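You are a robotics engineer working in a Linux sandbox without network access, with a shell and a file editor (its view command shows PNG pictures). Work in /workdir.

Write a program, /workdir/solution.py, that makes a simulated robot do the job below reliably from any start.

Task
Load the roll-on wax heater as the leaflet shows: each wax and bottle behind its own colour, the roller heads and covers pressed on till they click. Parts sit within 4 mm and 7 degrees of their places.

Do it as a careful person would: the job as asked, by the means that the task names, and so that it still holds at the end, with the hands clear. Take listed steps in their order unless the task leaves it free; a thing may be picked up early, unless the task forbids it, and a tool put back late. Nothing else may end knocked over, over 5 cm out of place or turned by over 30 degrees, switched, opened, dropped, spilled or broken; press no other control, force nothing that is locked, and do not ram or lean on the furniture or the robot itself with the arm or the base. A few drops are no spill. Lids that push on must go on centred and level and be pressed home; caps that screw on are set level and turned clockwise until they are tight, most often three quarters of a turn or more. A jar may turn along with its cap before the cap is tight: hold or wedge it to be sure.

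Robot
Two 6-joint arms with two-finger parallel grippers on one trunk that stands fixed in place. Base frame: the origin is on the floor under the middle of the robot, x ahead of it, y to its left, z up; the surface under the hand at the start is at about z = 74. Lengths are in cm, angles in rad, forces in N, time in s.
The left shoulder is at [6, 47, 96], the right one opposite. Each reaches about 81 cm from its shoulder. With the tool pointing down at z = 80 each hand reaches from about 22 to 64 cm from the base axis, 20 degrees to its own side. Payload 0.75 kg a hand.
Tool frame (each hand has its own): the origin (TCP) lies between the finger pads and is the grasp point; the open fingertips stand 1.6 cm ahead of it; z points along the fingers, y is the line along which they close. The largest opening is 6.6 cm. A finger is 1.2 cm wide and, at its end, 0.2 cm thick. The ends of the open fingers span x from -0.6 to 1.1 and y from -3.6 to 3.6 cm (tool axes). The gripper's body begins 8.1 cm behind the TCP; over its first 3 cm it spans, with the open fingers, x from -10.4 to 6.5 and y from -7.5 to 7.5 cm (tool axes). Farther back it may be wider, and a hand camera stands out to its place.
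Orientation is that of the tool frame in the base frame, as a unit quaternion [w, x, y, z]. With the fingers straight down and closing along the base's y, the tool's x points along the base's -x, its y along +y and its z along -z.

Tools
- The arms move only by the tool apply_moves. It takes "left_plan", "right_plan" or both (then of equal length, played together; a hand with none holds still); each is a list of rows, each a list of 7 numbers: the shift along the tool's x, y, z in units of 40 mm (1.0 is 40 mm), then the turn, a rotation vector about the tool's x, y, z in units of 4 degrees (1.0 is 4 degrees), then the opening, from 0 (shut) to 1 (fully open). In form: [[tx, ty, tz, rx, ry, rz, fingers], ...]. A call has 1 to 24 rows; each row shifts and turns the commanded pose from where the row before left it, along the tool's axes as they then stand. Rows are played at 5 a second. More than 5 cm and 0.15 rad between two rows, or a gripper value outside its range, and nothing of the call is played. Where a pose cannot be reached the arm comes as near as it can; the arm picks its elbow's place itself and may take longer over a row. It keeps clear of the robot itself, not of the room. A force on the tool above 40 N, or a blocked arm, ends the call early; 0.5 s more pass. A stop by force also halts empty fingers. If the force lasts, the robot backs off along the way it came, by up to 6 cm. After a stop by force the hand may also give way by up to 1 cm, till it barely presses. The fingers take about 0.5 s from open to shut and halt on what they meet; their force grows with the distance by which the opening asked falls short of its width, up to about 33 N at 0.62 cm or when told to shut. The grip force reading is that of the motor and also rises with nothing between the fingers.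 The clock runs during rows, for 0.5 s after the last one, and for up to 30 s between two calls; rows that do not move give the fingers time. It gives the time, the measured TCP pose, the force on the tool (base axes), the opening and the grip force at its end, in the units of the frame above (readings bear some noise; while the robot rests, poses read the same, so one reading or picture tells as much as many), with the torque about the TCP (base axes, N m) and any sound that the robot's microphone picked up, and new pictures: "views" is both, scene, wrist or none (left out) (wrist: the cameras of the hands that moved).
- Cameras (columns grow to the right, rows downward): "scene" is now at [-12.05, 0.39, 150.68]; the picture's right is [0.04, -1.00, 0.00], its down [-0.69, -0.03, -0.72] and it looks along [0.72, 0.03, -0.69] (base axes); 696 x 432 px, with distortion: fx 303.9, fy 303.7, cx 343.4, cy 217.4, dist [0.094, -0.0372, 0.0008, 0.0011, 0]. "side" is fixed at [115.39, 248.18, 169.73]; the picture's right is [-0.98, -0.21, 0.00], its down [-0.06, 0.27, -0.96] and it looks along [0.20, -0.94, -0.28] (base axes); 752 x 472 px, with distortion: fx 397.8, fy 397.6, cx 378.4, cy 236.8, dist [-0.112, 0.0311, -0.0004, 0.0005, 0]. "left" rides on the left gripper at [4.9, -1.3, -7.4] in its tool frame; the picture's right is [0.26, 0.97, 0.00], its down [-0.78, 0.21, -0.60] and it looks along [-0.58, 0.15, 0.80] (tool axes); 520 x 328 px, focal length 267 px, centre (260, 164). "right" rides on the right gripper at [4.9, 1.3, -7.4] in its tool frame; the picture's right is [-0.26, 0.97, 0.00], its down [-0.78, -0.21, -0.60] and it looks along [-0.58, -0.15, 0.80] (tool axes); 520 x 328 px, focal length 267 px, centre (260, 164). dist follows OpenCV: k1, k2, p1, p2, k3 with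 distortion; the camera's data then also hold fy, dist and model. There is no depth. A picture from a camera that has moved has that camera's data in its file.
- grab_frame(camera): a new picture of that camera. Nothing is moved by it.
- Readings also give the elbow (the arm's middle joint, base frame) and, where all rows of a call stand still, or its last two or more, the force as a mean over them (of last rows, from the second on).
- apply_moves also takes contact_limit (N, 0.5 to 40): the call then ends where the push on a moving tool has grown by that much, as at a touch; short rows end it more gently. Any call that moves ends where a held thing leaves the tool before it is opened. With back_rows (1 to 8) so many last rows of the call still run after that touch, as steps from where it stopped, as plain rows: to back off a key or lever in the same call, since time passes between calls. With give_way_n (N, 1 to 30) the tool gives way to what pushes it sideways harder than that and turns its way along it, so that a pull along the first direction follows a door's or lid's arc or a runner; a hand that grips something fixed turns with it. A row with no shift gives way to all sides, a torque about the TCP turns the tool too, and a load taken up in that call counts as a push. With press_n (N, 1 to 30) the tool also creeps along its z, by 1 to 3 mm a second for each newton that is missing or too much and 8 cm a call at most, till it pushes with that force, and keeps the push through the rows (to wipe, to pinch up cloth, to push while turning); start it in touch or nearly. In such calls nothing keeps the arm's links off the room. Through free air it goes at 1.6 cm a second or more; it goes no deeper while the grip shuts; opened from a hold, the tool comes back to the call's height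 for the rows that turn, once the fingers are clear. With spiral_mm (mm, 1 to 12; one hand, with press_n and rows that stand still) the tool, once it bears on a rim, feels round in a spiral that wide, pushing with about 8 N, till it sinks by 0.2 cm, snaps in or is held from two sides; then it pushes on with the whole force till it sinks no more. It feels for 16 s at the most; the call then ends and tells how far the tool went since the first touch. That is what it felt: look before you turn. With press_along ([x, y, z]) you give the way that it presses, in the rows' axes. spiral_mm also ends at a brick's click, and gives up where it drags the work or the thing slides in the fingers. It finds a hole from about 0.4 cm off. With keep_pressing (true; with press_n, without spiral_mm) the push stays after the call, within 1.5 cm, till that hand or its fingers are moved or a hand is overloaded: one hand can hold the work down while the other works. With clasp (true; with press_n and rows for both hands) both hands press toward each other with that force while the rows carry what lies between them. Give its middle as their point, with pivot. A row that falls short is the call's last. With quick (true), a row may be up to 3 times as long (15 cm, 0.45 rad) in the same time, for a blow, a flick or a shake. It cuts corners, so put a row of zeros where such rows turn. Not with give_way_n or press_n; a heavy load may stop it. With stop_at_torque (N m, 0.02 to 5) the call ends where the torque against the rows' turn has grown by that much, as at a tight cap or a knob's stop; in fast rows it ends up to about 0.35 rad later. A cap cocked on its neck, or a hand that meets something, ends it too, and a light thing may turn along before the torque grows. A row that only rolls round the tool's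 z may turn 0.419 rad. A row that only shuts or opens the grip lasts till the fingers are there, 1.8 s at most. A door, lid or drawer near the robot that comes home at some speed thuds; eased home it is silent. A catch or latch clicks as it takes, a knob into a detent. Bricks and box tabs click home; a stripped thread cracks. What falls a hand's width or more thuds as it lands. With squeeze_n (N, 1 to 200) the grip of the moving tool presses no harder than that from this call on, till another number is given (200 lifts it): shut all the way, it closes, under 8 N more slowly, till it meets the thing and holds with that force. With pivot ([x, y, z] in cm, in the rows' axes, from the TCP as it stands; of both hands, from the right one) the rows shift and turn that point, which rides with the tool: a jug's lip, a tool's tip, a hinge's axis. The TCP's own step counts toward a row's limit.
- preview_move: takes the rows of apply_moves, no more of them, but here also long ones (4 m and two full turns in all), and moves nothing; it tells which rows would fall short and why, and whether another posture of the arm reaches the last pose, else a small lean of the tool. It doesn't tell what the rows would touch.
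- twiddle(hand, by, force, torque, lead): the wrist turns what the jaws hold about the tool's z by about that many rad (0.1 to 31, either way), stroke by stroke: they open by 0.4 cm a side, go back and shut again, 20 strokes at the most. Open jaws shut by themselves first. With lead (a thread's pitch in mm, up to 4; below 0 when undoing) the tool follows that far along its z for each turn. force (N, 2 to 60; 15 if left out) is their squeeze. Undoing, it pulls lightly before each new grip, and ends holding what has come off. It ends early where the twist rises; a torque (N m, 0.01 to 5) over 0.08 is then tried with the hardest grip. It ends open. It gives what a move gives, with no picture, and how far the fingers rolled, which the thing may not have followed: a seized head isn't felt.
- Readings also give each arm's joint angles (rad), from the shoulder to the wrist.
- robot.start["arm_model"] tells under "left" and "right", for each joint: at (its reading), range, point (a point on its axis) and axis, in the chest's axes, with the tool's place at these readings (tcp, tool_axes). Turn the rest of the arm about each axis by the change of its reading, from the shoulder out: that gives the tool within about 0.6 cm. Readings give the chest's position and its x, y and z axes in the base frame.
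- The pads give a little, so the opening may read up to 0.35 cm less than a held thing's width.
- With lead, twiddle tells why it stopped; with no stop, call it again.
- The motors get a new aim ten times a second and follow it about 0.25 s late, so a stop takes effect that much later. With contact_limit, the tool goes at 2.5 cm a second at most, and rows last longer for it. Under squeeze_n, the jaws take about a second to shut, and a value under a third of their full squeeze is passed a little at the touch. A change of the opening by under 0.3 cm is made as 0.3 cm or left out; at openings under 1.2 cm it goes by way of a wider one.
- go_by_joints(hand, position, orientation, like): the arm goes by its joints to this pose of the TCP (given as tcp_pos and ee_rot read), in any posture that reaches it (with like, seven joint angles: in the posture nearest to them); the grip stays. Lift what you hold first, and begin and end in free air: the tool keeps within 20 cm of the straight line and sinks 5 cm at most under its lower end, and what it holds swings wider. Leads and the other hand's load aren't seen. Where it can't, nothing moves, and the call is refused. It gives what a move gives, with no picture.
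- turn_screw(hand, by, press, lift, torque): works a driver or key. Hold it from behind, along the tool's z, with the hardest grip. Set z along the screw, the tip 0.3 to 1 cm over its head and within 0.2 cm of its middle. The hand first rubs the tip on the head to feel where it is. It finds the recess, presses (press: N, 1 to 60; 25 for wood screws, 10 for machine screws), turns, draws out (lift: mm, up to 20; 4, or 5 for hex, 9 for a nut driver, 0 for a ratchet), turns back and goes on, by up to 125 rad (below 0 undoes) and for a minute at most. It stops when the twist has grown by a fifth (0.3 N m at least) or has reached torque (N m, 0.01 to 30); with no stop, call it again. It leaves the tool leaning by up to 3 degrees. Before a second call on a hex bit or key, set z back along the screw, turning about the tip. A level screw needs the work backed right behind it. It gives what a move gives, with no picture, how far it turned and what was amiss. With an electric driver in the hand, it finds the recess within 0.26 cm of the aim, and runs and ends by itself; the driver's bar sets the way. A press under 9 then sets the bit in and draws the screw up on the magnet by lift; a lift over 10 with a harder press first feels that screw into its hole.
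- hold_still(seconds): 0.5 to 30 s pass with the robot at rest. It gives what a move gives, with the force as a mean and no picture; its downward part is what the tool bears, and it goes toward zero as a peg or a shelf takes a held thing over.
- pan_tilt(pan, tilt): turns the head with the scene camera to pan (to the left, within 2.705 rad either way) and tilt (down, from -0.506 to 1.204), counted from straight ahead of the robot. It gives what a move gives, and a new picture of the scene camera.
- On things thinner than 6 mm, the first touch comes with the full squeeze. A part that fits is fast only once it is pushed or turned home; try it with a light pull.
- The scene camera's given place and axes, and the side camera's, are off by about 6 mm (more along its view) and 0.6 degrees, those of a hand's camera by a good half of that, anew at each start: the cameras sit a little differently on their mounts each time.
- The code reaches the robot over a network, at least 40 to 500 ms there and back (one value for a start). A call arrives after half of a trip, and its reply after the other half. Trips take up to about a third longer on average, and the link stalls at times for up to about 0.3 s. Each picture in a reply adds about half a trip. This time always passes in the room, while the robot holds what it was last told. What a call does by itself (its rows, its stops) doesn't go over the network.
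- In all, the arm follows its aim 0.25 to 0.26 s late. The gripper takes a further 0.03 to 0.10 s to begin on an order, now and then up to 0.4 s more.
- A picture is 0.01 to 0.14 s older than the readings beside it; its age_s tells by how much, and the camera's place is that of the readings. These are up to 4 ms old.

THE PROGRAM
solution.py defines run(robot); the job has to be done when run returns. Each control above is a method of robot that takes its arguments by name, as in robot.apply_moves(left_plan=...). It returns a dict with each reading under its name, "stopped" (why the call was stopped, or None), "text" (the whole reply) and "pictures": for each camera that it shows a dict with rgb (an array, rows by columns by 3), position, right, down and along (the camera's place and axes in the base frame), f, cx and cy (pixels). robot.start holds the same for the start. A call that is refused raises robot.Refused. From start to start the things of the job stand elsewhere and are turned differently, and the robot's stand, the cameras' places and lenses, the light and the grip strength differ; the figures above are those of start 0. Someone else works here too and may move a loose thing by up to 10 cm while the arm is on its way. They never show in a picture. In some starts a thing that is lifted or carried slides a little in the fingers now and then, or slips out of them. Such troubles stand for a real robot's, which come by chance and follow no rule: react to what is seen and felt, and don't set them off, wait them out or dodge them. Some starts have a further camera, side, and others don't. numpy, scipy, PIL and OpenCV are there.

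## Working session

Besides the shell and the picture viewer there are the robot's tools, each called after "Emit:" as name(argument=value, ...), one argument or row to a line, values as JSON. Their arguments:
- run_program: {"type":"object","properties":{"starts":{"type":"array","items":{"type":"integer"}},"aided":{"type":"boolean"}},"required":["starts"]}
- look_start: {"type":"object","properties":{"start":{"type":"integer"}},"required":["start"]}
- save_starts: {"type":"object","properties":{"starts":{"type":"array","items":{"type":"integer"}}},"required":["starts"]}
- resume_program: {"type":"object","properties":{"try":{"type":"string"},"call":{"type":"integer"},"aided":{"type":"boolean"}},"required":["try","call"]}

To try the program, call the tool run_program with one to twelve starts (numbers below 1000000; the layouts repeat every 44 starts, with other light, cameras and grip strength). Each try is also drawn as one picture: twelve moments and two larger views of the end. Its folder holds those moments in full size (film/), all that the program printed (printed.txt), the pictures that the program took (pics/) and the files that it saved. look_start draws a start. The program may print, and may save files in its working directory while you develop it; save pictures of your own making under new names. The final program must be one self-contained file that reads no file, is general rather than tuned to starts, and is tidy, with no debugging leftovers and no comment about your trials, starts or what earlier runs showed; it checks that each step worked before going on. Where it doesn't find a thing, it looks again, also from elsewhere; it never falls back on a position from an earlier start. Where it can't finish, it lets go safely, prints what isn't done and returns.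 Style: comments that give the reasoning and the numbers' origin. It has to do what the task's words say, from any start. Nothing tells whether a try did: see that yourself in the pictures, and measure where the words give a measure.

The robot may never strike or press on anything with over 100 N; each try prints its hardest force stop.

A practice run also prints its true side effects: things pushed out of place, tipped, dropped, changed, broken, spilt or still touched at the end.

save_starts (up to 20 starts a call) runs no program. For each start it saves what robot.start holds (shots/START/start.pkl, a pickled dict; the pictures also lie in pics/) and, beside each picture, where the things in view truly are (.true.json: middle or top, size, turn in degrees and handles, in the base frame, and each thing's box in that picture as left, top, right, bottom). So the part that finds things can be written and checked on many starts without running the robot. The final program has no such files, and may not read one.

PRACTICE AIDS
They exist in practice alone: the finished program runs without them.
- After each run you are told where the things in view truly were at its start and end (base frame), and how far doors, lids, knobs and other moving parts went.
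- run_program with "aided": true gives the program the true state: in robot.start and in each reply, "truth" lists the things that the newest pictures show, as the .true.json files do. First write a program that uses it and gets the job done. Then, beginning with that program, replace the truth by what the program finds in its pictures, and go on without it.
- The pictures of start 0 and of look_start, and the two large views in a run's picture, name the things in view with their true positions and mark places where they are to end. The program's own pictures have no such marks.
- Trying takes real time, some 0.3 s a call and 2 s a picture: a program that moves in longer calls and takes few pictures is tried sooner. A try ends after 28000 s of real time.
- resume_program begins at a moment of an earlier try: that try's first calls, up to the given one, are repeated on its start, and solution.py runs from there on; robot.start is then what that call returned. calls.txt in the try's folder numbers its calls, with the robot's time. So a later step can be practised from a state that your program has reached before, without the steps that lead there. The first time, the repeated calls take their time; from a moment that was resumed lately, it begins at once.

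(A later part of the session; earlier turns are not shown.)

```bash
cd /workdir; cat src/i_load.py src/j_job.py
```

```text
class Loader(Taker):
    """Puts the parts in their seats. One hand works; the other watches it from the side."""

    def posts(self, watcher, target, obstacles):
        """Poses for the watching hand on either side of the row, 90 degrees apart as seen from the target."""
        posts, labels = [], self.dock.pose.carry([(0, -4.6, PLATE)])
        for side in (1, -1):
            options = []
            for off, elevation, distance, below in itertools.product(
                    (45, 35, 55, 25), (14, 20, 28, 36, 46), (24, 28, 32), (16, 8, 22)):
                # The dock sets the picture right, so it is to lie in the half that the fingers leave free.
                over = np.degrees((target[2] - TABLE - RIM - 1) / distance) * np.cos(np.radians(elevation))
                pose = watcher.aimed(target, -watcher.side * (90 + side * off), elevation, distance, below - over)
                if watcher.reaches(pose, 6) and in_sight(pose.carry(watcher.mount.p), labels, None, [self.PLINTH]).all():
                    options.append((abs(off - 45) + abs(elevation - 26) + 3 * distance + 1.5 * abs(below - 16), pose))
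            for _, pose in sorted(options, key=lambda o: o[0]):
                if self.room(watcher, pose, obstacles) > 2.8:
                    posts.append(pose)
                    break
        if not posts:
            raise Trouble("there is no place to watch from")
        return sorted(posts, key=lambda pose: np.linalg.norm(pose.p - watcher.pose.p))

    def take_post(self, seat):
        watcher = self.other(seat.hand)
        watcher.fingers = 1
        if np.linalg.norm(watcher.pose.p - seat.posts[0].p) > 3:
            self.travel(watcher, seat.posts[0])
        return watcher

    def watch(self, watcher, reply=None):
        """The watching hand's picture, set right by the dock and its load."""
        view = watcher.view(reply)
        if lock(view, self.loaded, [*self.other(watcher).bodies(), *self.loose, self.PLINTH], reach=3.0) < 0.38:
            raise Trouble("the dock is not where it was")
        watcher.learn(view)
        view.watching = True
        return view

    def look(self, seat, both=True):
        """A picture of the seat from the post that the watcher stands at, or one from each post."""
        watcher = self.take_post(seat)
        views = [self.watch(watcher)]
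        if both and len(seat.posts) > 1:
            seat.posts.reverse()
            # The straight way would cut in toward the working hand, so the watcher swings round.
            target = self.place_of(seat).p + (seat.kind.entry + 1) * EZ
            middle = watcher.aimed(target, -90 * watcher.side, 42, 29, 16)
            self.travel(watcher, self.raised(watcher, middle, 3, unit(middle.p - target), seat.hand.bodies()))
            views.append(self.watch(watcher, self.travel(watcher, seat.posts[0], views="wrist")))
        return views

    def measure(self, views, part, screens):
        """Fits a part at the dock, and what is already on it, to pictures that show it."""
        screens = [*screens, *self.loose, self.PLINTH]
        others = [body for body in self.loaded if body is not part]
        guesses = [part.pose]
        for view in views:
            trial = copy.copy(view)
            trial.prior = view.frame
            lock(trial, [Body(part.shape, guesses[-1])], [*others, *screens], reach=1.5, rolls=(0, -3, 3))
            guesses.append(view.frame * trial.frame.inverse() * guesses[-1])
        if part.shape.clear:
            # Its edges are faint beside those that show through it.
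            guesses += [part.pose.shifted(0.35 * s * e) for s in (-1, 1) for e in (EX, EY, EZ)]
        results = []
        for part.pose in guesses:
            trials = [copy.copy(view) for view in views]
            for trial in trials:
                if trial.watching:
                    trial.prior, trial.spread = trial.frame, sigmas(0.05, 0.05, 0.02, 0.02)
            fit(trials, [part], [*others, *screens], (3.5, 2.5, 1.6, 1.0))
            surprise = part.pose.twist_from(part.prior) / part.spread
            results.append((merit(part) - 0.15 * surprise @ surprise, part.pose, [t.frame for t in trials]))
        _, part.pose, frames = max(results, key=lambda r: r[0])
        for view, frame in zip(views, frames):
            view.frame = frame
        fit(views, [part, *others], screens, (2, 1.3, 1.0, 0.8))
        return part.support

    def sight(self, seat, both=True):
        """Measures the held part, and so how it truly sits under the hand. Gives whether that is
        as it was thought to be, to the 2.5 mm and 2 degrees that the seats' chamfers take up.

        One picture tells little along its line of sight; there the last measurement holds."""
        hand, part = seat.hand, seat.hand.held
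        views, own = self.look(seat, both or part.shape.clear), []
        self.check_grip(hand)
        part.pose = part.prior = hand.pose * hand.hold
        part.spread = sigmas(3, 3, 0.6, 0.5) if len(views) > 1 else sigmas(0.7, 0.7, 0.08, 0.08)
        if part.shape.clear:
            # The hand's own camera sees the dock through it, and its edges from near by.
            own = [hand.view()]
            if Trace(own[0], self.dock, self.loaded).weight.sum() > 40:
                lock(own[0], self.loaded, [*self.loose, self.PLINTH], reach=1.5)
                part.pose = own[0].frame * hand.hold
        if self.measure(views + own, part, hand.bodies()[:2]) < 0.4:
            if not both:
                return self.sight(seat)
            raise Trouble("the held part is not to be seen")
        for view in own:
            hand.learn(view)
        surprise = part.pose.twist_from(part.prior)
        if part.shape.clear and np.linalg.norm(surprise[:3]) < np.radians(4):
            # Faint edges give its middle well, but its turn only to 1.5 degrees: that is averaged.
            middle, part.pose = part.middle, part.prior.moved(surprise / 2)
            part.pose = part.pose.shifted(middle - part.middle)
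            surprise = part.pose.twist_from(part.prior)
        hand.hold = hand.pose.inverse() * part.pose
        return np.linalg.norm(surprise[3:]) < 0.25 and np.linalg.norm(surprise[:3]) < np.radians(2)

    def press(self, hand, tool, limit, by_height):
        """Pushes down toward a pose of the tool till the part is home, or the force reads `limit`.

        Home is told by a click, or `by_height` where that is known well enough.
        Some 6 N of that reading are the joints' own friction, and the arm gives 1 cm to 10 N."""
        height, push = hand.pose.p[2] - tool.p[2], 0
        for _ in range(25):
            aim, left = 0, limit + 3 - hand.force[2]
            if height > 0.9:
                aim, push = max(height - np.clip(left / 10, 0.4, 1.5), 0), max(hand.force[2] - 6, 0)
            else:
                push += min(left, 5)
            if hand.meets(tool.shifted(aim * EZ), push=-push * EZ, stride=0.5):
                return
            before, height = height, hand.pose.p[2] - tool.p[2]
            home = height < 0.3 and before - height < 0.1 if by_height else hand.clicked
            # Going deeper than the seat allows, the fingers are sliding on the part or past it.
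            if home or height < -0.5 or hand.force[2] > limit and before - height < 0.2:
                break
        hand.go(tool.shifted(height * EZ), push=-2 * EZ)

    def put(self, hand, seat):
        """Brings the held part into its seat and lets go of it."""
        kind, part = seat.kind, hand.held

        def way_round(spare, yaws=None):
            setting = self.setting(hand, seat, hand.hold, spare, yaws)
            if setting is None:
                raise Trouble(f"the {kind.name} cannot be brought to its seat in this grip")
            return setting[1]

        def tool(height=0):
            return self.place_of(seat) * standing(0, 0, height, yaw) * hand.hold.inverse()

        yaw = way_round(2)
        first = self.raised(hand, tool(kind.over + 1), 2.5)
        seat.hand, seat.reading, hand.clicked = hand, hand.as_read(tool()), False
        seat.posts = self.posts(self.other(hand), self.place_of(seat).p + (kind.entry + 1) * EZ,
                                hand.bodies(tool(), WIDEST) + hand.bodies(first))
        # A hand that has taken its part in the aisle stands where the watcher is to go, so it goes first.
        if hand.side * (hand.pose.p[1] - self.aisle) < 17:
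            self.park(self.other(hand))
        else:
            self.take_post(seat)
        self.carry(hand, first)
        for attempt in range(4):
            # The part may have slid in the fingers, so that the arm no longer reaches the seat with it.
            self.sight(seat)
            way_round(-1, [yaw])
            # Under a load the arm sags by up to 2 cm. That is trimmed away up here, clear of all rims.
            hand.steady(hand.pulled_in(tool(first.p[2] - tool().p[2])))
            if self.enter(seat, tool, attempt > 0):
                self.press(hand, tool(), 28, by_height=not kind.clicks)
                # A part that has jammed in the first 1.5 cm would tip over if it were let go.
                if kind.clicks or hand.pose.p[2] - tool().p[2] < kind.entry - 1.5:
                    break
            hand.go(hand.pulled_in(hand.pose.shifted((first.p[2] - hand.pose.p[2]) * EZ)), stride=1.0)
        else:
            raise Trouble(f"the {kind.name} does not go in")
        # If it has slid in the fingers, it is higher than they tell, never lower than its seat.
        part.pose = hand.pose * hand.hold
        part.pose = part.pose.shifted(max(self.place_of(seat).p[2] - part.pose.p[2], 0) * EZ)
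        seat.reading = hand.read
        hand.grip(kind.opening)
        hand.held, seat.part = None, part

    def enter(self, seat, tool, careful):
        """Lines the held part up and lowers it into the mouth of its seat. Gives whether it went in.

        `tool` gives the tool's pose for a height of the part above its seat."""
        hand, kind = seat.hand, seat.kind

        def line_up(height, both, rounds=3):
            hand.steady(tool(height))
            for left in range(rounds)[::-1]:
                if self.sight(seat, both) or not left:
                    return hand.run_up(tool(height), -EZ)
                hand.settle(tool(height), -EZ)
                both = True

        def on_rim():
            return not hand.clicked and hand.pose.p[2] - tool().p[2] > kind.entry - 0.32

        hand.go(hand.pulled_in(tool(kind.over + 1.2)), stride=1.5, contact_limit=12)
        if kind.over > kind.entry and all(
                hand.meets(*line_up(kind.over + 0.7, True, rounds), tool(kind.entry + 1), stride=1.0, contact_limit=12)
                for rounds in (1, 2, 3)):
            # Both ends of a clear cover look alike. One that never passes the roller is shut below.
            hand.hold = hand.hold * Pose(kind.shape.size[2] * EZ, turn(EX, 180))
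            raise Trouble(f"the {kind.name} is upside down")
        # A part that meets a rim instead of the opening stays behind by the 7 mm of this try.
        hand.go(*line_up(kind.entry + 0.5, careful), tool(kind.entry - 0.7), stride=0.5)
        if on_rim():
            hand.go(tool(kind.entry - 0.7), push=-4 * EZ)
        if on_rim():
            hand.feel_round()
            if on_rim():
                return False
            # The part has found the opening, so that is where it is.
            part = hand.pose * hand.hold
            hand.hold = hand.pose.inverse() * part.shifted((self.place_of(seat).p - part.p) * (1, 1, 0))
        return True

    def find_seated(self, seat):
        """Measures a part that has been let go in its seat, and gives whether it is to be seen.

        If it fits badly there it may have tipped, but a looser fit has to be clearly better."""
        part, views, fits = seat.part, self.look(seat), []
        tipped = [part.pose * Pose(R=turn(axis, angle)) for axis in (EX, EY) for angle in (-15, 15)]
        for guess in (part.pose, part.pose, *tipped):
            part.pose = part.prior = guess
            part.spread = sigmas(8, 4, 1, 1) if fits else sigmas(1.5, 2, 0.3, 0.4)
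            fits.append((self.measure(views, part, seat.hand.bodies()) - 0.1 * bool(fits), part.pose))
            if fits[-1][0] > 0.58:
                break
        support, part.pose = max(fits, key=lambda f: f[0])
        return support > 0.4

    def secure(self, seat):
        """Checks that a part sits as it should, and presses it home if it only stands proud.

        One that is askew or gone counts as loose again."""
        hand, kind, part = seat.hand, seat.kind, seat.part
        for attempt in range(4):
            hand.go(self.raised(hand, hand.pose, 2.5), stride=1.5)
            seen = self.find_seated(seat)
            place = self.place_of(seat)
            miss = part.pose.p - place.p
            askew = max(part.pose.lean, 0 if kind.shape.round else abs(wrap(part.pose.yaw - place.yaw, 180)))
            # Three quarters of the task's 4 mm and 7 degrees leave room for the error of measuring.
            in_line = seen and np.linalg.norm(miss[:2]) < 0.3 and askew < 5.2
            if hand.clicked if kind.clicks else in_line and miss[2] < 0.25:
                pose = part.pose if in_line else place
                part.pose = part.prior = standing(*pose.p[:2], place.p[2], pose.yaw)
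                part.spread, seat.done = sigmas(0.2, 0.7, 0.04, 0.03), True
                return
            if not seen or np.linalg.norm(miss[:2]) > 0.4 or askew > 9:
                break
            if attempt == 3:
                if seat.below and not kind.clicks:
                    # It stays, since pulling on it would lift the part that it is wedged in.
                    raise Trouble(f"the {kind.name} does not go home")
                break
            self.poke(seat, miss[2])
            part.pose = part.pose.shifted(-miss[2] * EZ)
        seat.part, part.astray = None, not seen
        self.loose.append(part)
        raise Trouble(f"the {kind.name} does not sit as it should")

    def poke(self, seat, height):
        """Presses on the top of a part that stands `height` above its seat.

        Fingertips 6 mm apart stand firmly on a flat top, and astride the crest of a roller."""
        hand, kind = seat.hand, seat.kind

        def tool(height):
            # The part lay midway between the fingers, which tells more than the pictures do.
            left = hand.as_true(seat.reading)
            top = left.inverse().carry(self.place_of(seat).carry((0, 0, kind.shape.size[2])))
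            return (left * Pose((top - fingertip(left.R) @ left.R) * (1, 0, 1))).shifted(height * EZ)

        hand.fingers = 0.6 / WIDEST
        self.travel(hand, self.raised(hand, tool(height), 2.5))
        hand.settle(tool(height + 0.8), -EZ)
        self.press(hand, tool(-0.2), 33, by_height=False)
        hand.go(tool(height + 1.5))
        hand.fingers = 1


class Job(Loader):
    """Works through the leaflet, and begins a step afresh when it goes wrong."""

    def withdraw(self, hand, seat):
        """Gets a hand clear, straight up, and takes note if it has lost its part."""
        part = hand.held
        if part and not hand.grips and hand.fingers == 0:
            hand.grip(0)
            if 1 < hand.width < hand.across:
                # It has slid down in the fingers, which now have it by its narrower top end.
                tips = hand.hold.inverse().carry((0.35, 0, 1.7))[2]
                hand.across, hand.hold = hand.width, hand.hold * Pose((tips - part.shape.blocks[0, 5]) * EZ)
        if part and not hand.grips:
            hand.held, part.pose = None, hand.pose * hand.hold
            if seat and np.linalg.norm((part.pose.p - self.place_of(seat).p)[:2]) < 1 and seat.hand is hand:
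                seat.part, part.pose = part, Pose(self.place_of(seat).p, part.pose.R)
            else:
                part.pose, part.astray = standing(*part.pose.p[:2], TABLE, part.pose.yaw), True
                self.loose.append(part)
        if not hand.held and hand.fingers < 1:
            hand.grip(min(hand.width + 1.8, WIDEST))
        if self.room(hand, hand.pose, ()) < 2.5:
            hand.go(self.raised(hand, hand.pose, 3), stride=1.5)

    def regroup(self, seat, attempt):
        """Clears the hands. Where trouble lasts, finds the dock anew and gives up the present grip."""
        for hand in self.hands:
            self.withdraw(hand, seat)
        if attempt > 1:
            self.find_dock()
            if any(seat.part for seat in self.seats) or any(hand.held for hand in self.hands):
                self.locate_dock()
            else:
                self.slide_dock()
        for hand in self.hands:
            if hand.held and (attempt % 2 or hand.held.shape is not seat.kind.shape or (hand.pose * hand.hold).lean > 45):
                self.set_down(hand)

    def fill(self, seat):
        """Gets a seat filled in seven tries at the most, and leaves both hands empty."""
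        for attempt in range(7):
            with self.reported(seat.name):
                if attempt or any(hand.held for hand in self.hands):
                    self.regroup(seat, attempt)
                if not seat.part:
                    hand = next((hand for hand in self.hands if hand.held), None) or self.take(seat)
                    if hand is None:
                        return print(f"{seat.name}: no such part is in sight and within reach")
                    self.put(hand, seat)
                return self.secure(seat)
        self.let_go(seat)

    def let_go(self, seat=None):
        for hand in self.hands:
            with self.reported(f"letting go with the {hand.name} hand"):
                self.withdraw(hand, seat)
                if hand.held:
                    self.set_down(hand)

    def prepare(self):
        """Finds everything, and brings the dock within reach. Gives whether that worked."""
        for _ in range(3):
            with self.reported("dock"):
                self.let_go()
                self.find_dock()
                if not self.loose:
                    self.survey()
                self.slide_dock()
                return True
        return False


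def run(robot):
    job = Job(robot)
    if job.prepare():
        # A part that was hemmed in may be free once the others are gone, hence a second round.
        for seat in 2 * job.seats:
            if not seat.done and (seat.after is None or seat.after.done):
                job.fill(seat)
    job.let_go()
    for hand in job.hands:
        with job.reported(f"clearing the {hand.name} hand"):
            job.park(hand)
    left = [seat.name for seat in job.seats if not seat.done]
    print("Not done: " + ", ".join(left) + "." if left else "The wax heater is loaded.")
```

```bash
cd /workdir; cat src/h_take.py src/c_seek.py
```

```text
class Grip:
    """How a hand is to take a part: the tool's pose in the part's frame, and the part's width there.

    The fingers open by `spare` a side. `hold` is the part's pose in the tool once they have shut."""

    def __init__(self, hand, tool, width, spare=0.9, hold=None):
        self.hand, self.tool, self.width = hand, tool, width
        self.opening, self.hold = min(width + 2 * spare, WIDEST), hold or tool.inverse()

    def like(self, other):
        """Whether the two close along the same line of the part, the same way round."""
        return other is None or self.hold.R[1] @ other.hold.R[1] > 0.99

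    def change(self, other):
        """By how many whole degrees the tool has to turn from the other grip to this one."""
        return 0 if other is None else int(np.degrees(np.linalg.norm(self.tool.twist_from(other.tool)[:3])))


class Taker(Docker):
    """Picks parts up, and stands those on the table that cannot go to their seats as they are."""
    TILTS = (0, -10, 10, -18, 18, -25, 25, -32, 32)

    def setting(self, hand, seat, hold, spare=12, yaws=None):
        """How to turn a part that is held like this on its seat: (cost, yaw), or None.

        The readings' error in that posture may not be known yet, hence the `spare` degrees.
        `yaws` are given where the hand is there already, so that its present error holds."""
        place, options = self.place_of(seat), []
        for yaw in yaws or seat.kind.yaws:
            tool = place * standing(0, 0, 0, yaw) * hold.inverse()
            error, heights = hand.error if yaws else hand.recalled(tool), (0, max(seat.kind.entry + 3, seat.kind.over + 2))
            if all(hand.leeway(tool.shifted(height * EZ), error) > spare for height in heights):
                beside = [body for body in self.loaded if not (seat.below and body is seat.below.part)]
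                room = gap(hand.bodies(tool, seat.kind.opening)[:2], [*beside, self.PLINTH], 2.0)
                if room > 0.5:
                    # The gripper's long side is best turned away from the other hand, which watches.
                    options.append((8 * (2 - room) + 2 * abs(hand.joints(tool)[5]) + 2 * hand.side * tool.R[1, 0], yaw))
        return min(options, default=None)

    def elbow_room(self, part, grip):
        """How far, up to 1 cm, the hand stays from other things as it comes in for this grip.

        The arm refuses to come within a centimetre of the robot's plinth, so that counts as nearer."""
        tool = part.pose * grip.tool
        way = [grip.hand.bodies(tool.shifted(-back * tool.R[:, 2]), grip.opening) for back in (0, 3, 7)]
        return min(gap(way[0] + way[1], self.things(part), 1), gap(sum(way, []), [self.PLINTH], 2) - 1)

    def qualms(self, hand, tool):
        """The cost of a grip for each time that one within 3 cm and 12 degrees of it has failed."""
        misses = [tool.twist_from(pose) for other, pose in self.failures if other is hand]
        return 20 * sum(np.linalg.norm(m[3:]) < 3 and np.linalg.norm(m[:3]) < np.radians(12) for m in misses)

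    def plan(self, seat, part, before=None):
        """The plainest grip in which a hand can bring a standing part to the seat, or None.

        A tilt about the line of closing brings the wrist nearer at no cost. A tip across that
        line tips the part as the fingers shut, so it is kept for what is out of reach otherwise."""
        kind, options, best = seat.kind, [], (np.inf, None)
        tips = [0] if kind.shape.round else [0, -6, 6, -12, 12, -17, 17, -22, 22, -27, 27]
        for hand, yaw, tilt, tip in itertools.product([before.hand] if before else self.hands, kind.yaws, self.TILTS, tips):
            grip = Grip(hand, kind.grip(yaw, tilt, tip), kind.thickness, hold=kind.grip(yaw, tilt).inverse())
            tool = part.pose * grip.tool
            if part.pose.lean < 12 and grip.like(before) and hand.reaches(tool, 5) \
                    and hand.reaches(tool.shifted(-4 * tool.R[:, 2])):
                cost = abs(tilt) + 1.5 * abs(tip) + 2 * abs(hand.joints(tool)[5])
                options.append((cost + self.qualms(hand, tool) + grip.change(before), grip))
        for cost, grip in sorted(options, key=lambda o: o[0]):
            if cost > best[0]:
                break
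            room = self.elbow_room(part, grip)
            setting = room > 0.3 and self.setting(grip.hand, seat, grip.hold, 9 if before and not grip.change(before) else 12)
            if setting and cost + setting[0] + 30 * (1 - room) < best[0]:
                best = (cost + setting[0] + 30 * (1 - room), grip)
        return best[1]

    @staticmethod
    def turns_left(shape, R):
        """How many quarter turns about a line of closing a part in this attitude is from standing."""
        if abs(R[2, 2]) > 0.7:
            return 0 if R[2, 2] > 0 else 2
        return 1 if shape.size[np.argmin(np.abs(R[2, :2]))] < WIDEST - 0.5 else 1.9

    def headroom(self, tool):
        """How far the gripper's body, which begins 8.1 cm behind the TCP, is above the trays' rims."""
        points = gripper_shape(WIDEST).hull
        return tool.carry(points[points[:, 2] < -8])[:, 2].min() - self.RIMS

    def benches(self, hand):
        """Bare table: in the 40 cm wide aisle that the dock came from, and nearer than the trays."""
        return [np.array([x, y, TABLE]) for x, y in (
            (42, self.aisle + 13 * hand.side), (42, self.aisle), (29, 29 * hand.side), (29, 39 * hand.side))]

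    def awkwardness(self, part, pose):
        """What it would cost to stand a part up from this pose, coming from over its top end.

        The gripper can lean 36 degrees with its long side down, and 57 with its camera down."""
        if pose.lean < 45:
            return 0
        # A cover on its broad side has to go by way of its narrow one, so it is rolled instead.
        end = 0 if part.shape.clear and abs(pose.R[2, 1]) > 0.7 else 2
        heading, cost = turn(EZ, np.degrees(np.arctan2(*pose.R[1::-1, end]))), 0
        for R in (turn(EY, 36) @ DOWN, turn(EY, 57) @ turn(EZ, 180) @ DOWN):
            tool = Pose(Body(part.shape, pose).middle, heading @ R)
            cost += min([2 * max(20 - hand.leeway(tool), 0) for hand in self.hands if hand.reaches(tool, 4)
                         and gap(hand.bodies(tool, WIDEST)[:2], self.things(part), 2) == 2], default=60)
        return cost

    def landing(self, hand, part, hold):
        """Where to put down a part that is held like this: (cost, its pose there), or None.

        A squat part need not be turned all the way: from 28 degrees it falls upright by itself.
        If the grip allows no attitude of rest, the part is put down as it hangs from an upright tool."""
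        shape, options, best = part.shape, [], (np.inf, None)
        leaning = [turn(EX, lean) for lean in (-28, 28) if shape.size[2] < 1.3 * shape.size[1]]
        rests = [R @ turn(EZ, end) for R in shape.rests + leaning for end in range(0, 360, 90 if shape.round else 180)]
        for R, cost in [*zip(rests, itertools.repeat(0)), (DOWN @ hold.R, 600)]:
            tool = shape.resting(R, self.HOME.p) * hold.inverse()
            tilt, headroom = 180 - tool.lean, self.headroom(tool)
            if abs(tool.R[2, 1]) > 0.26 or tilt > 92 or headroom < 0.3:
                continue
            cost += 150 * self.turns_left(shape, R) + 30 * (0.7 < R[2, 2] < 0.99) + tilt ** 2 / 200 + 10 * max(2 - headroom, 0)
            for (rank, bench), yaw in itertools.product(enumerate(self.benches(hand)), range(0, 360, 30)):
                pose = shape.resting(turn(EZ, yaw) @ R, bench)
                leeway = min(hand.leeway((pose * hold.inverse()).shifted(height * EZ)) for height in (0, 6))
                # A standing part gains nothing by coming back to where it was.
                idle = part.pose.lean < 30 and np.linalg.norm(bench - part.pose.p) < 6
                if leeway > 3:
                    options.append((cost + 4 * rank + 2 * max(20 - leeway, 0) + 40 * idle, pose))
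        for cost, pose in sorted(options, key=lambda o: o[0]):
            if cost >= best[0]:
                break
            cost += self.awkwardness(part, pose)
            if cost < best[0] and gap([Body(shape, pose)], self.things(part), 3.5) == 3.5 \
                    and gap(hand.bodies(pose * hold.inverse(), WIDEST)[:2], [*self.things(part), self.PLINTH], 2) == 2:
                best = (cost, pose)
        return best[1] and best

    @staticmethod
    def grasps(part, axis, R):
        """Where a tool that is turned like this in a part's frame can shut along one of its axes:
        (cost, width, TCP). Among close neighbours it comes less far down, or takes it near an end."""
        shape = part.shape
        length, shoulder = shape.size[0], shape.blocks[0, 5]
        if shape.size[axis] > WIDEST - 0.6:
            # A hand piece is too long for the fingers, but the collar on its shoulders is not.
            # Their last 1.4 cm come down beside it, up against the shoulders.
            lead = min(R[2] @ corner for z in (1.7, 0.3) for corner in finger_corners(0, 1, z))
            point = (0, 0.5 * part.pose.R[2, 1] - R[1] @ (0.35, 0, 1.7), shoulder - lead)
            return [(40 + 40 * max(R[2, 2], -0.4), (length + 5.8) / 2, point)] if not shape.clear and R[2, 2] < 0.15 else []
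        points = [(0, (0, 0, shoulder / 2)), (2, (0, 0, 0.8 * shoulder)), (12, (0, 0, shoulder - 0.4))]
        if part.pose.lean < 30 and not shape.round:
            points += [(cost + 10, (x, 0, z)) for cost, (_, _, z) in points for x in (0.9 - length / 2, length / 2 - 0.9)]
        return [(cost, shape.size[axis], np.where(np.arange(3) == axis, shape.size[2] / 2 * EZ, point) - R @ (0.35, 0, 1.1))
                for cost, point in points]

    def plan_move(self, part, before=None):
        """The grip that brings a part to a bench nearest to standing, however it lies; or None."""
        shape, options, tried, best = part.shape, [], set(), (np.inf, None)
        for axis, sign, tilt in itertools.product(range(2 + shape.clear), (1, -1), range(-60, 61, 6)):
            closing = sign * part.pose.R[:, axis]
            if abs(closing[2]) > 0.5:
                continue
            ahead = turn(closing, tilt) @ unit(closing * closing[2] - EZ)
            R = np.c_[np.cross(closing, ahead), closing, ahead]
            for cost, width, point in self.grasps(part, axis, part.pose.R.T @ R):
                tool = Pose(part.pose.carry(point), R)
                tool = tool.shifted(max(TABLE + 0.5 - (tool.p + fingertip(R, width + 1))[2], 0) * EZ)
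                for hand, spare in itertools.product([before.hand] if before else self.hands, (0.9, 0.45)):
                    grip = Grip(hand, part.pose.inverse() * tool, width, spare)
                    if grip.like(before) and all(hand.reaches(tool.shifted(-back * ahead), 1 if before else 4) for back in (0, 5)):
                        options.append((cost + tilt ** 2 / 170 + 50 * (width + 1.6 - grip.opening) + 2 * self.qualms(hand, tool), grip))
        for cost, grip in sorted(options, key=lambda o: o[0]):
            # No single turn gains more than a quarter.
            if cost + 150 * np.ceil(max(self.turns_left(shape, part.pose.R) - 1, 0)) > best[0]:
                break
            # Of the grips that differ only in where they take hold, the plainest that has room will do.
            key = (grip.hand, *grip.tool.R.round(2).flat)
            room = key not in tried and self.headroom(part.pose * grip.tool) > 0.3 and self.elbow_room(part, grip)
            if room > 0.1 and (before or grip.hand.reaches(self.lookout(part, grip))):
                tried.add(key)
                landing = self.landing(grip.hand, part, grip.hold)
                if landing and cost + landing[0] + 30 * (1 - room) < best[0]:
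                    best = (cost + landing[0] + 30 * (1 - room), grip)
        return best[1]

    @staticmethod
    def way_back(tool, top):
        """The shift back along the tool's axis that brings the fingertips to the height `top`."""
        return (top - (tool.p + fingertip(tool.R))[2]) / abs(tool.R[2, 2]) * -tool.R[:, 2]

    def lookout(self, part, grip):
        """The first look at a part is from above all loose things, in case one has been moved."""
        tool = part.pose * grip.tool
        way = self.way_back(tool, max(TRAY + 13, part.corners[:, 2].max() + 2.5))
        return self.raised(grip.hand, tool.shifted(way * min(1, 14 / np.linalg.norm(way))), 2.5)

    def seize(self, part, grip, plan):
        """Picks a part up. `plan` renews the grip for what its camera shows."""
        hand, tool = grip.hand, part.pose * grip.tool
        if gap(hand.bodies(tool), self.other(hand).bodies(), 8) < 8:
            self.park(self.other(hand))
        hand.fingers = 1
        self.confirm(hand, self.travel(hand, self.lookout(part, grip), views="wrist"), part)
        for attempt in range(5):
            grip = plan(grip)
            if grip is None:
                raise Trouble("the part is out of reach or hemmed in")
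            # The next ones are from where the fingertips are 1 cm above its top.
            tool = part.pose * grip.tool
            way = self.way_back(tool, part.corners[:, 2].max() + 1)
            self.confirm(hand, hand.settle(tool.shifted(way), tool.R[:, 2], views="wrist"), part)
            tool = part.pose * grip.tool
            miss = tool.shifted(way).twist_from(hand.pose)
            if np.linalg.norm(miss[3:]) < min(0.7, 0.2 + (grip.opening - grip.width) / 3 + 0.1 * attempt) \
                    and np.linalg.norm(miss[:3]) < np.radians(3 + attempt) and hand.reaches(tool, -2):
                break
        else:
            raise Trouble("the hand did not come to rest over the part")
        hand.fingers, hand.across, hand.hold = grip.opening / WIDEST, grip.width, grip.hold
        # Near the table a fingertip may come down on a tray's rim; it is then deep enough.
        if hand.meets(tool.shifted(0.7 * way), tool, stride=1.0, contact_limit=14) and hand.pose.p[2] > tool.p[2] + 0.9:
            raise Trouble("the fingers met something on their way down")
        tip = abs((grip.hold * grip.tool).R[2, 1])
        if tip > 0.01:
            # The hand tips the part about its foot, loosely, so that the foot stays on the tray.
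            # The outstretched arm sinks as it turns back, by some 6 % of the grip's height.
            hand.fingers = (grip.width + 0.35) / WIDEST
            foot = part.pose.p + (grip.width / 2 * tip + 0.06 * grip.tool.p[2]) * EZ
            hand.go(Pose(foot - tool.R @ hand.hold.p, tool.R), stride=0.5, squeeze_n=4)
        hand.grip(0, squeeze_n=200)
        if not hand.grips:
            part.astray = True
            raise Trouble(f"the fingers missed the part (opening {hand.width:.1f} cm)")
        self.loose.remove(part)
        hand.held = part
        hand.go(self.raised(hand, hand.pose, 2.5), stride=1.5)
        self.check_grip(hand)

    def check_grip(self, hand):
        if not hand.grips:
            raise Trouble(f"the part has left the fingers (opening {hand.width:.1f} cm)")

    def set_down(self, hand):
        """Puts the held part on a bench, upright if the grip allows; it is then to be looked at anew."""
        part = hand.held
        landing = self.landing(hand, part, hand.hold)
        if landing is None:
            raise Trouble("there is no place to put the part down")

        def tool(height):
            return landing[1].shifted(height * EZ) * hand.hold.inverse()

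        self.park(self.other(hand))
        self.carry(hand, self.raised(hand, tool(0), 2.5))
        self.check_grip(hand)
        hand.settle(tool(1.5), -EZ)
        hand.meets(tool(-0.6), stride=0.5, contact_limit=8)
        hand.grip(WIDEST)
        hand.held, part.pose, part.astray = None, landing[1], True
        self.loose.append(part)
        hand.go(self.raised(hand, hand.pulled_in(hand.pose.shifted(-3 * hand.pose.R[:, 2] + EZ)), 2.5), stride=1.0)

    def tow(self, part):
        """Draws a part 9 cm nearer, with the fingertips pressing on its top; gives whether it could.

        This reaches farther than a grip, since the tool may lean whichever way the part lies.
        It needs the bare table of the aisle."""
        top, width = np.r_[part.middle[:2], part.corners[:, 2].max()], 1.2

        def touching(point):
            leans = (turn(EZ, hand.facing(point)) @ turn(EY, -tilt) @ DOWN for tilt in range(0, 50, 2))
            tools = (Pose(point - R @ (0.95, 0, 1.7), R) for R in leans)
            return next((tool for tool in tools if hand.reaches(tool, 4)), None)

        for hand, off in itertools.product(self.hands[::1 if top[1] > 0 else -1], (0, 20, -20, 40, -40)):
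            way = turn(EZ, hand.facing(top) + off) @ (-9, 0, 0)
            tools = [touching(top + share * way) for share in np.linspace(0, 1, 7)]
            if None in tools or max(abs(y - self.aisle) for y in (top[1], top[1] + way[1])) > 17:
                continue
            moving = [Body(part.shape, part.pose.shifted(way)), *hand.bodies(tools[0], width), *hand.bodies(tools[-1], width)]
            if gap(moving, [*self.things(part), self.PLINTH], 2) == 2:
                self.park(self.other(hand))
                hand.fingers = width / WIDEST
                self.travel(hand, tools[0].shifted(4 * EZ))
                hand.steady(tools[0].shifted(1.5 * EZ))
                part.pose = part.pose.shifted(way)
                hand.go(*tools, push=-6 * EZ, stride=0.7)
                hand.go(tools[-1].shifted(5 * EZ), stride=1.5)
                return True
        return False

    def take(self, seat):
        """Picks up a part for this seat and gives the hand, or None if none is to be had.

        A part that has fallen or is hemmed in, or else a neighbour of it, is first moved to a bench."""
        for _ in range(6):
            self.find_strays(seat.kind.shape)
            parts = sorted((body for body in self.loose if body.shape is seat.kind.shape), key=lambda b: b.pose.p[0])
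            # One that lies askew in the seat has to go first.
            parts = [body for body in parts if np.linalg.norm((body.middle - self.place_of(seat).p)[:2]) < 3] or parts
            neighbours = [body for body in self.loose if body not in parts and gap([body], parts, 3) < 3]
            ways = [(part, partial(self.plan, seat, part), True) for part in parts] \
                + [(part, partial(self.plan_move, part), False) for part in parts + neighbours]
            for part, plan, ready in ways:
                if grip := plan():
                    break
            else:
                # What seems out of reach may have been seen amiss, so it is looked at anew.
                for part in parts:
                    part.astray = True
                if any(map(self.tow, parts)):
                    continue
                return None
            tool = part.pose * grip.tool
            try:
                self.seize(part, grip, plan)
            except Trouble:
                self.failures.append((grip.hand, tool))
                raise
            if ready:
                return grip.hand
            self.set_down(grip.hand)
        return None


def attitudes(shape, step, fallen):
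    """The ways that a shape can stand, or also lie, at yaws `step` degrees apart."""
    upright = [turn(EZ, yaw) for yaw in range(0, 1 if shape.round else 180, step)]
    return upright + [turn(EZ, yaw) @ R for R in shape.rests[1:] for yaw in range(0, 360, step) if fallen]


def seeds(view, shape, centre, reach, fallen):
    """Places on the table that cover all where the picture has the shape's colours."""
    shifts = grid(EX, EY, reach, 0.7)
    # Beyond the work area lie the leaflet and the floor, whose colours are those of the parts.
    shifts = shifts[np.all((centre + shifts >= AREA[0]) & (centre + shifts <= AREA[1]), axis=1)]
    scores = np.zeros(len(shifts))
    for R in attitudes(shape, 45, fallen) if len(shifts) else ():
        rows = np.c_[shape.resting(R, centre).carry(shape.spots[:, :3]), shape.spots[:, 3], np.ones(len(shape.spots))]
        scores = np.maximum(scores, look_up(view, view.colour_maps, rows, shifts))
    places = []
    while len(places) < 20 and scores.max(initial=0) > 0.35:
        best = shifts[np.argmax(scores)]
        places.append(centre + best)
        scores[np.linalg.norm(shifts - best, axis=1) < 3] = 0
    return places


def seek(view, shape, poses, reach, screens=(), spread=sigmas(0.7, 8, 1.0, 0.1), tries=1):
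    """The best of these poses of a shape, shifted level by up to `reach`: a fitted, rated body."""
    guesses = [Body(shape, pose, spread) for pose in poses]
    distance = np.linalg.norm(guesses[0].middle - view.camera.p)
    small = view.reduced(distance)
    shifts = grid(EX, EY, reach, 1.5 * distance / small.focal[0])
    for body in guesses:
        edges, colours = scan(small, [body], [body, *screens], shifts, least=0.4)
        best = np.argmax(edges + 0.6 * colours)
        body.pose = body.prior = body.pose.shifted(shifts[best])
        body.score = edges[best] + 0.6 * colours[best]
    guesses = sorted(guesses, key=lambda b: -b.score)[:tries]
    for body in guesses:
        still = copy.copy(view)
        still.prior, still.spread = view.frame, sigmas(0.01, 0.01, 0.01, 0.01)
        fit([still], [body], screens, (2.5, 1.6, 1.0) if small.width == view.width else (4, 2.5, 1.6, 1.0))
        rate(view, body, screens)
    return max(guesses, key=lambda b: b.score)


def examine(views, shape, place, screens):
    """The best pose near a place for a part that may have fallen over; `real` if it is there.

    Where no attitude of rest fits, it may be propped on something: the best is then jostled."""
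    loose, chance = sigmas(5, 8, 1.0, 0.5), np.random.default_rng(0)

    def judged(pose):
        body, trials = Body(shape, pose, loose), [copy.copy(view) for view in views]
        for trial in trials:
            lock(trial, [body], screens, reach=1.5, rolls=[0], tries=1)
        fit(trials, [body], screens, (3, 2, 1.3, 1))
        ratings = []
        for trial in trials:
            rate(trial, body, screens)
            ratings.append((body.edges, body.colours))
        body.edges, body.colours = np.mean(ratings, 0)
        # The rim of a tray or the leaflet's print can bring these two shares up to 1.0 together.
        body.real = body.support + body.edges > 1.04 and body.shown > 50 and body.colours > 0.3
        return body

    best = max((judged(seek(view, shape, [shape.resting(turn(EZ, yaw) @ R, place) for yaw in range(0, 360, 15)],
                            3.5, screens, loose, 3).pose) for view in views for R in shape.rests), key=merit)
    for _ in range(12):
        if best.real or best.colours < 0.5:
            break
        poses = [shape.resting(turn(chance.normal(size=3), chance.uniform(0, 50)) @ best.pose.R,
                               np.r_[best.middle[:2], place[2] + chance.uniform(0, 0.8)]) for _ in range(30)]
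        best = max([best] + [judged(seek(view, shape, poses, 2.5, screens, loose, 3).pose) for view in views], key=merit)
    return best


def refind(view, bodies, screens, spread, reach=2.5, tries=6):
    """Fits standing bodies, whose places are some cm off together, and a view that leans by degrees.

    From above, a part is a nest of like rectangles that a fit easily mistakes for each other. So
    it starts from several guesses, and that one wins whose edges are there most and missed least."""
    start, guesses = view.frame, []
    distance = min(np.linalg.norm(b.middle - view.camera.p) for b in bodies)
    shifts = grid(EX, EY, reach, 1.5 * distance / view.reduced(distance).focal[0])
    for lean, yaw in itertools.product(((0, 0), (3, 0), (-3, 0), (0, 3), (0, -3)), (0, 3.5, -3.5)):
        view.frame = start.moved(np.r_[np.radians([*lean, yaw]), 0, 0, 0])
        edges, colours = scan(view.reduced(distance), bodies, [*bodies, *screens], shifts, least=0.4)
        best = np.argmax(edges + 0.3 * colours)
        guesses.append((edges[best] + 0.3 * colours[best], view.frame, shifts[best]))
    results = []
    for _, view.frame, shift in sorted(guesses, key=lambda g: -g[0])[:tries]:
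        seen = [Body(b.shape, b.pose.shifted(shift), spread) for b in bodies]
        fit([view], seen, screens, (5, 3.5, 2.3, 1.5, 1))
        results.append((sum(map(merit, seen)), view.frame, seen))
    _, view.frame, seen = max(results, key=lambda r: r[0])
    for _ in range(2):
        for k, body in enumerate(seen):
            if body.support < 0.75:
                poses = [Pose(body.pose.p, turn(EZ, yaw) @ body.pose.R) for yaw in (0, -5, 5)]
                again = seek(view, body.shape, poses, 1.5, [*seen[:k], *seen[k + 1:], *screens])
                again.spread = spread
                seen[k] = max(body, again, key=merit)
        fit([view], seen, screens, (2.3, 1.5, 1, 0.8))
    for k, body in enumerate(seen):
        rate(view, body, [*seen[:k], *seen[k + 1:], *screens])
        # From straight above little of a part's colour shows; where it is expected, its edges will do.
        body.real |= body.support > 0.68 and body.edges > 0.38 and body.shown > 30
    return seen


def rate(view, body, screens):
    """Leaves on a fitted body a score, and `real`: whether both its edges and colours are there."""
    small = view.reduced(np.linalg.norm(body.middle - view.camera.p))
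    body.edges, body.colours = (s[0] for s in scan(small, [body], [body, *screens], np.zeros((1, 3))))
    # A corner of a thing matches by chance more easily than the whole of it.
    body.score = (body.edges + 0.5 * body.colours) * body.shown / (body.shown + 12)
    body.real = body.score > 0.45 and body.edges > 0.25 and body.colours > 0.3
    return body.real


def detect(view, shapes, centre, reach, known=(), fallen=False):
    """All things of these shapes that stand, or also lie, within reach of a place; best first.

    What mostly shares its pixels, or its ground, with a better or known thing is a part of that."""
    kept, taken = [], np.zeros_like(view.free, np.uint8)
    for body in known:
        taken |= view.patch(body.corners)

    def best_at(shape, place):
        poses = [shape.resting(R, np.r_[place[:2], centre[2]]) for R in attitudes(shape, 15, fallen)]
        return seek(view, shape, poses, 2.8, [*known, *kept], tries=3 if fallen else 1)

    found = [best_at(shape, place) for shape in shapes for place in seeds(view, shape, centre, reach, fallen)]
    for body in sorted(found, key=lambda b: -b.score):
        if body.score < 0.35 or any(clash(body, other) for other in [*kept, *known]):
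            continue
        if (view.patch(body.corners) & taken).any():
            # The things found since may hide a part of this one.
            body = best_at(body.shape, body.middle)
        own = view.patch(body.corners) * view.free
        if body.real and (own & taken).sum() < 0.7 * own.sum() \
                and not any(clash(body, other) for other in [*kept, *known]):
            kept.append(body)
            taken |= own
    return kept


def clash(a, b):
    """Whether two resting bodies are nearer than real things can be, give or take a centimetre."""
    outlines = [cv2.convexHull(np.float32(x.corners[:, :2])) for x in (a, b)]
    return cv2.intersectConvexConvex(*outlines)[0] > min(map(cv2.contourArea, outlines)) / 4 \
        or np.linalg.norm((a.middle - b.middle)[:2]) < (a.shape.size[1] + b.shape.size[1]) / 2 + 0.6
```

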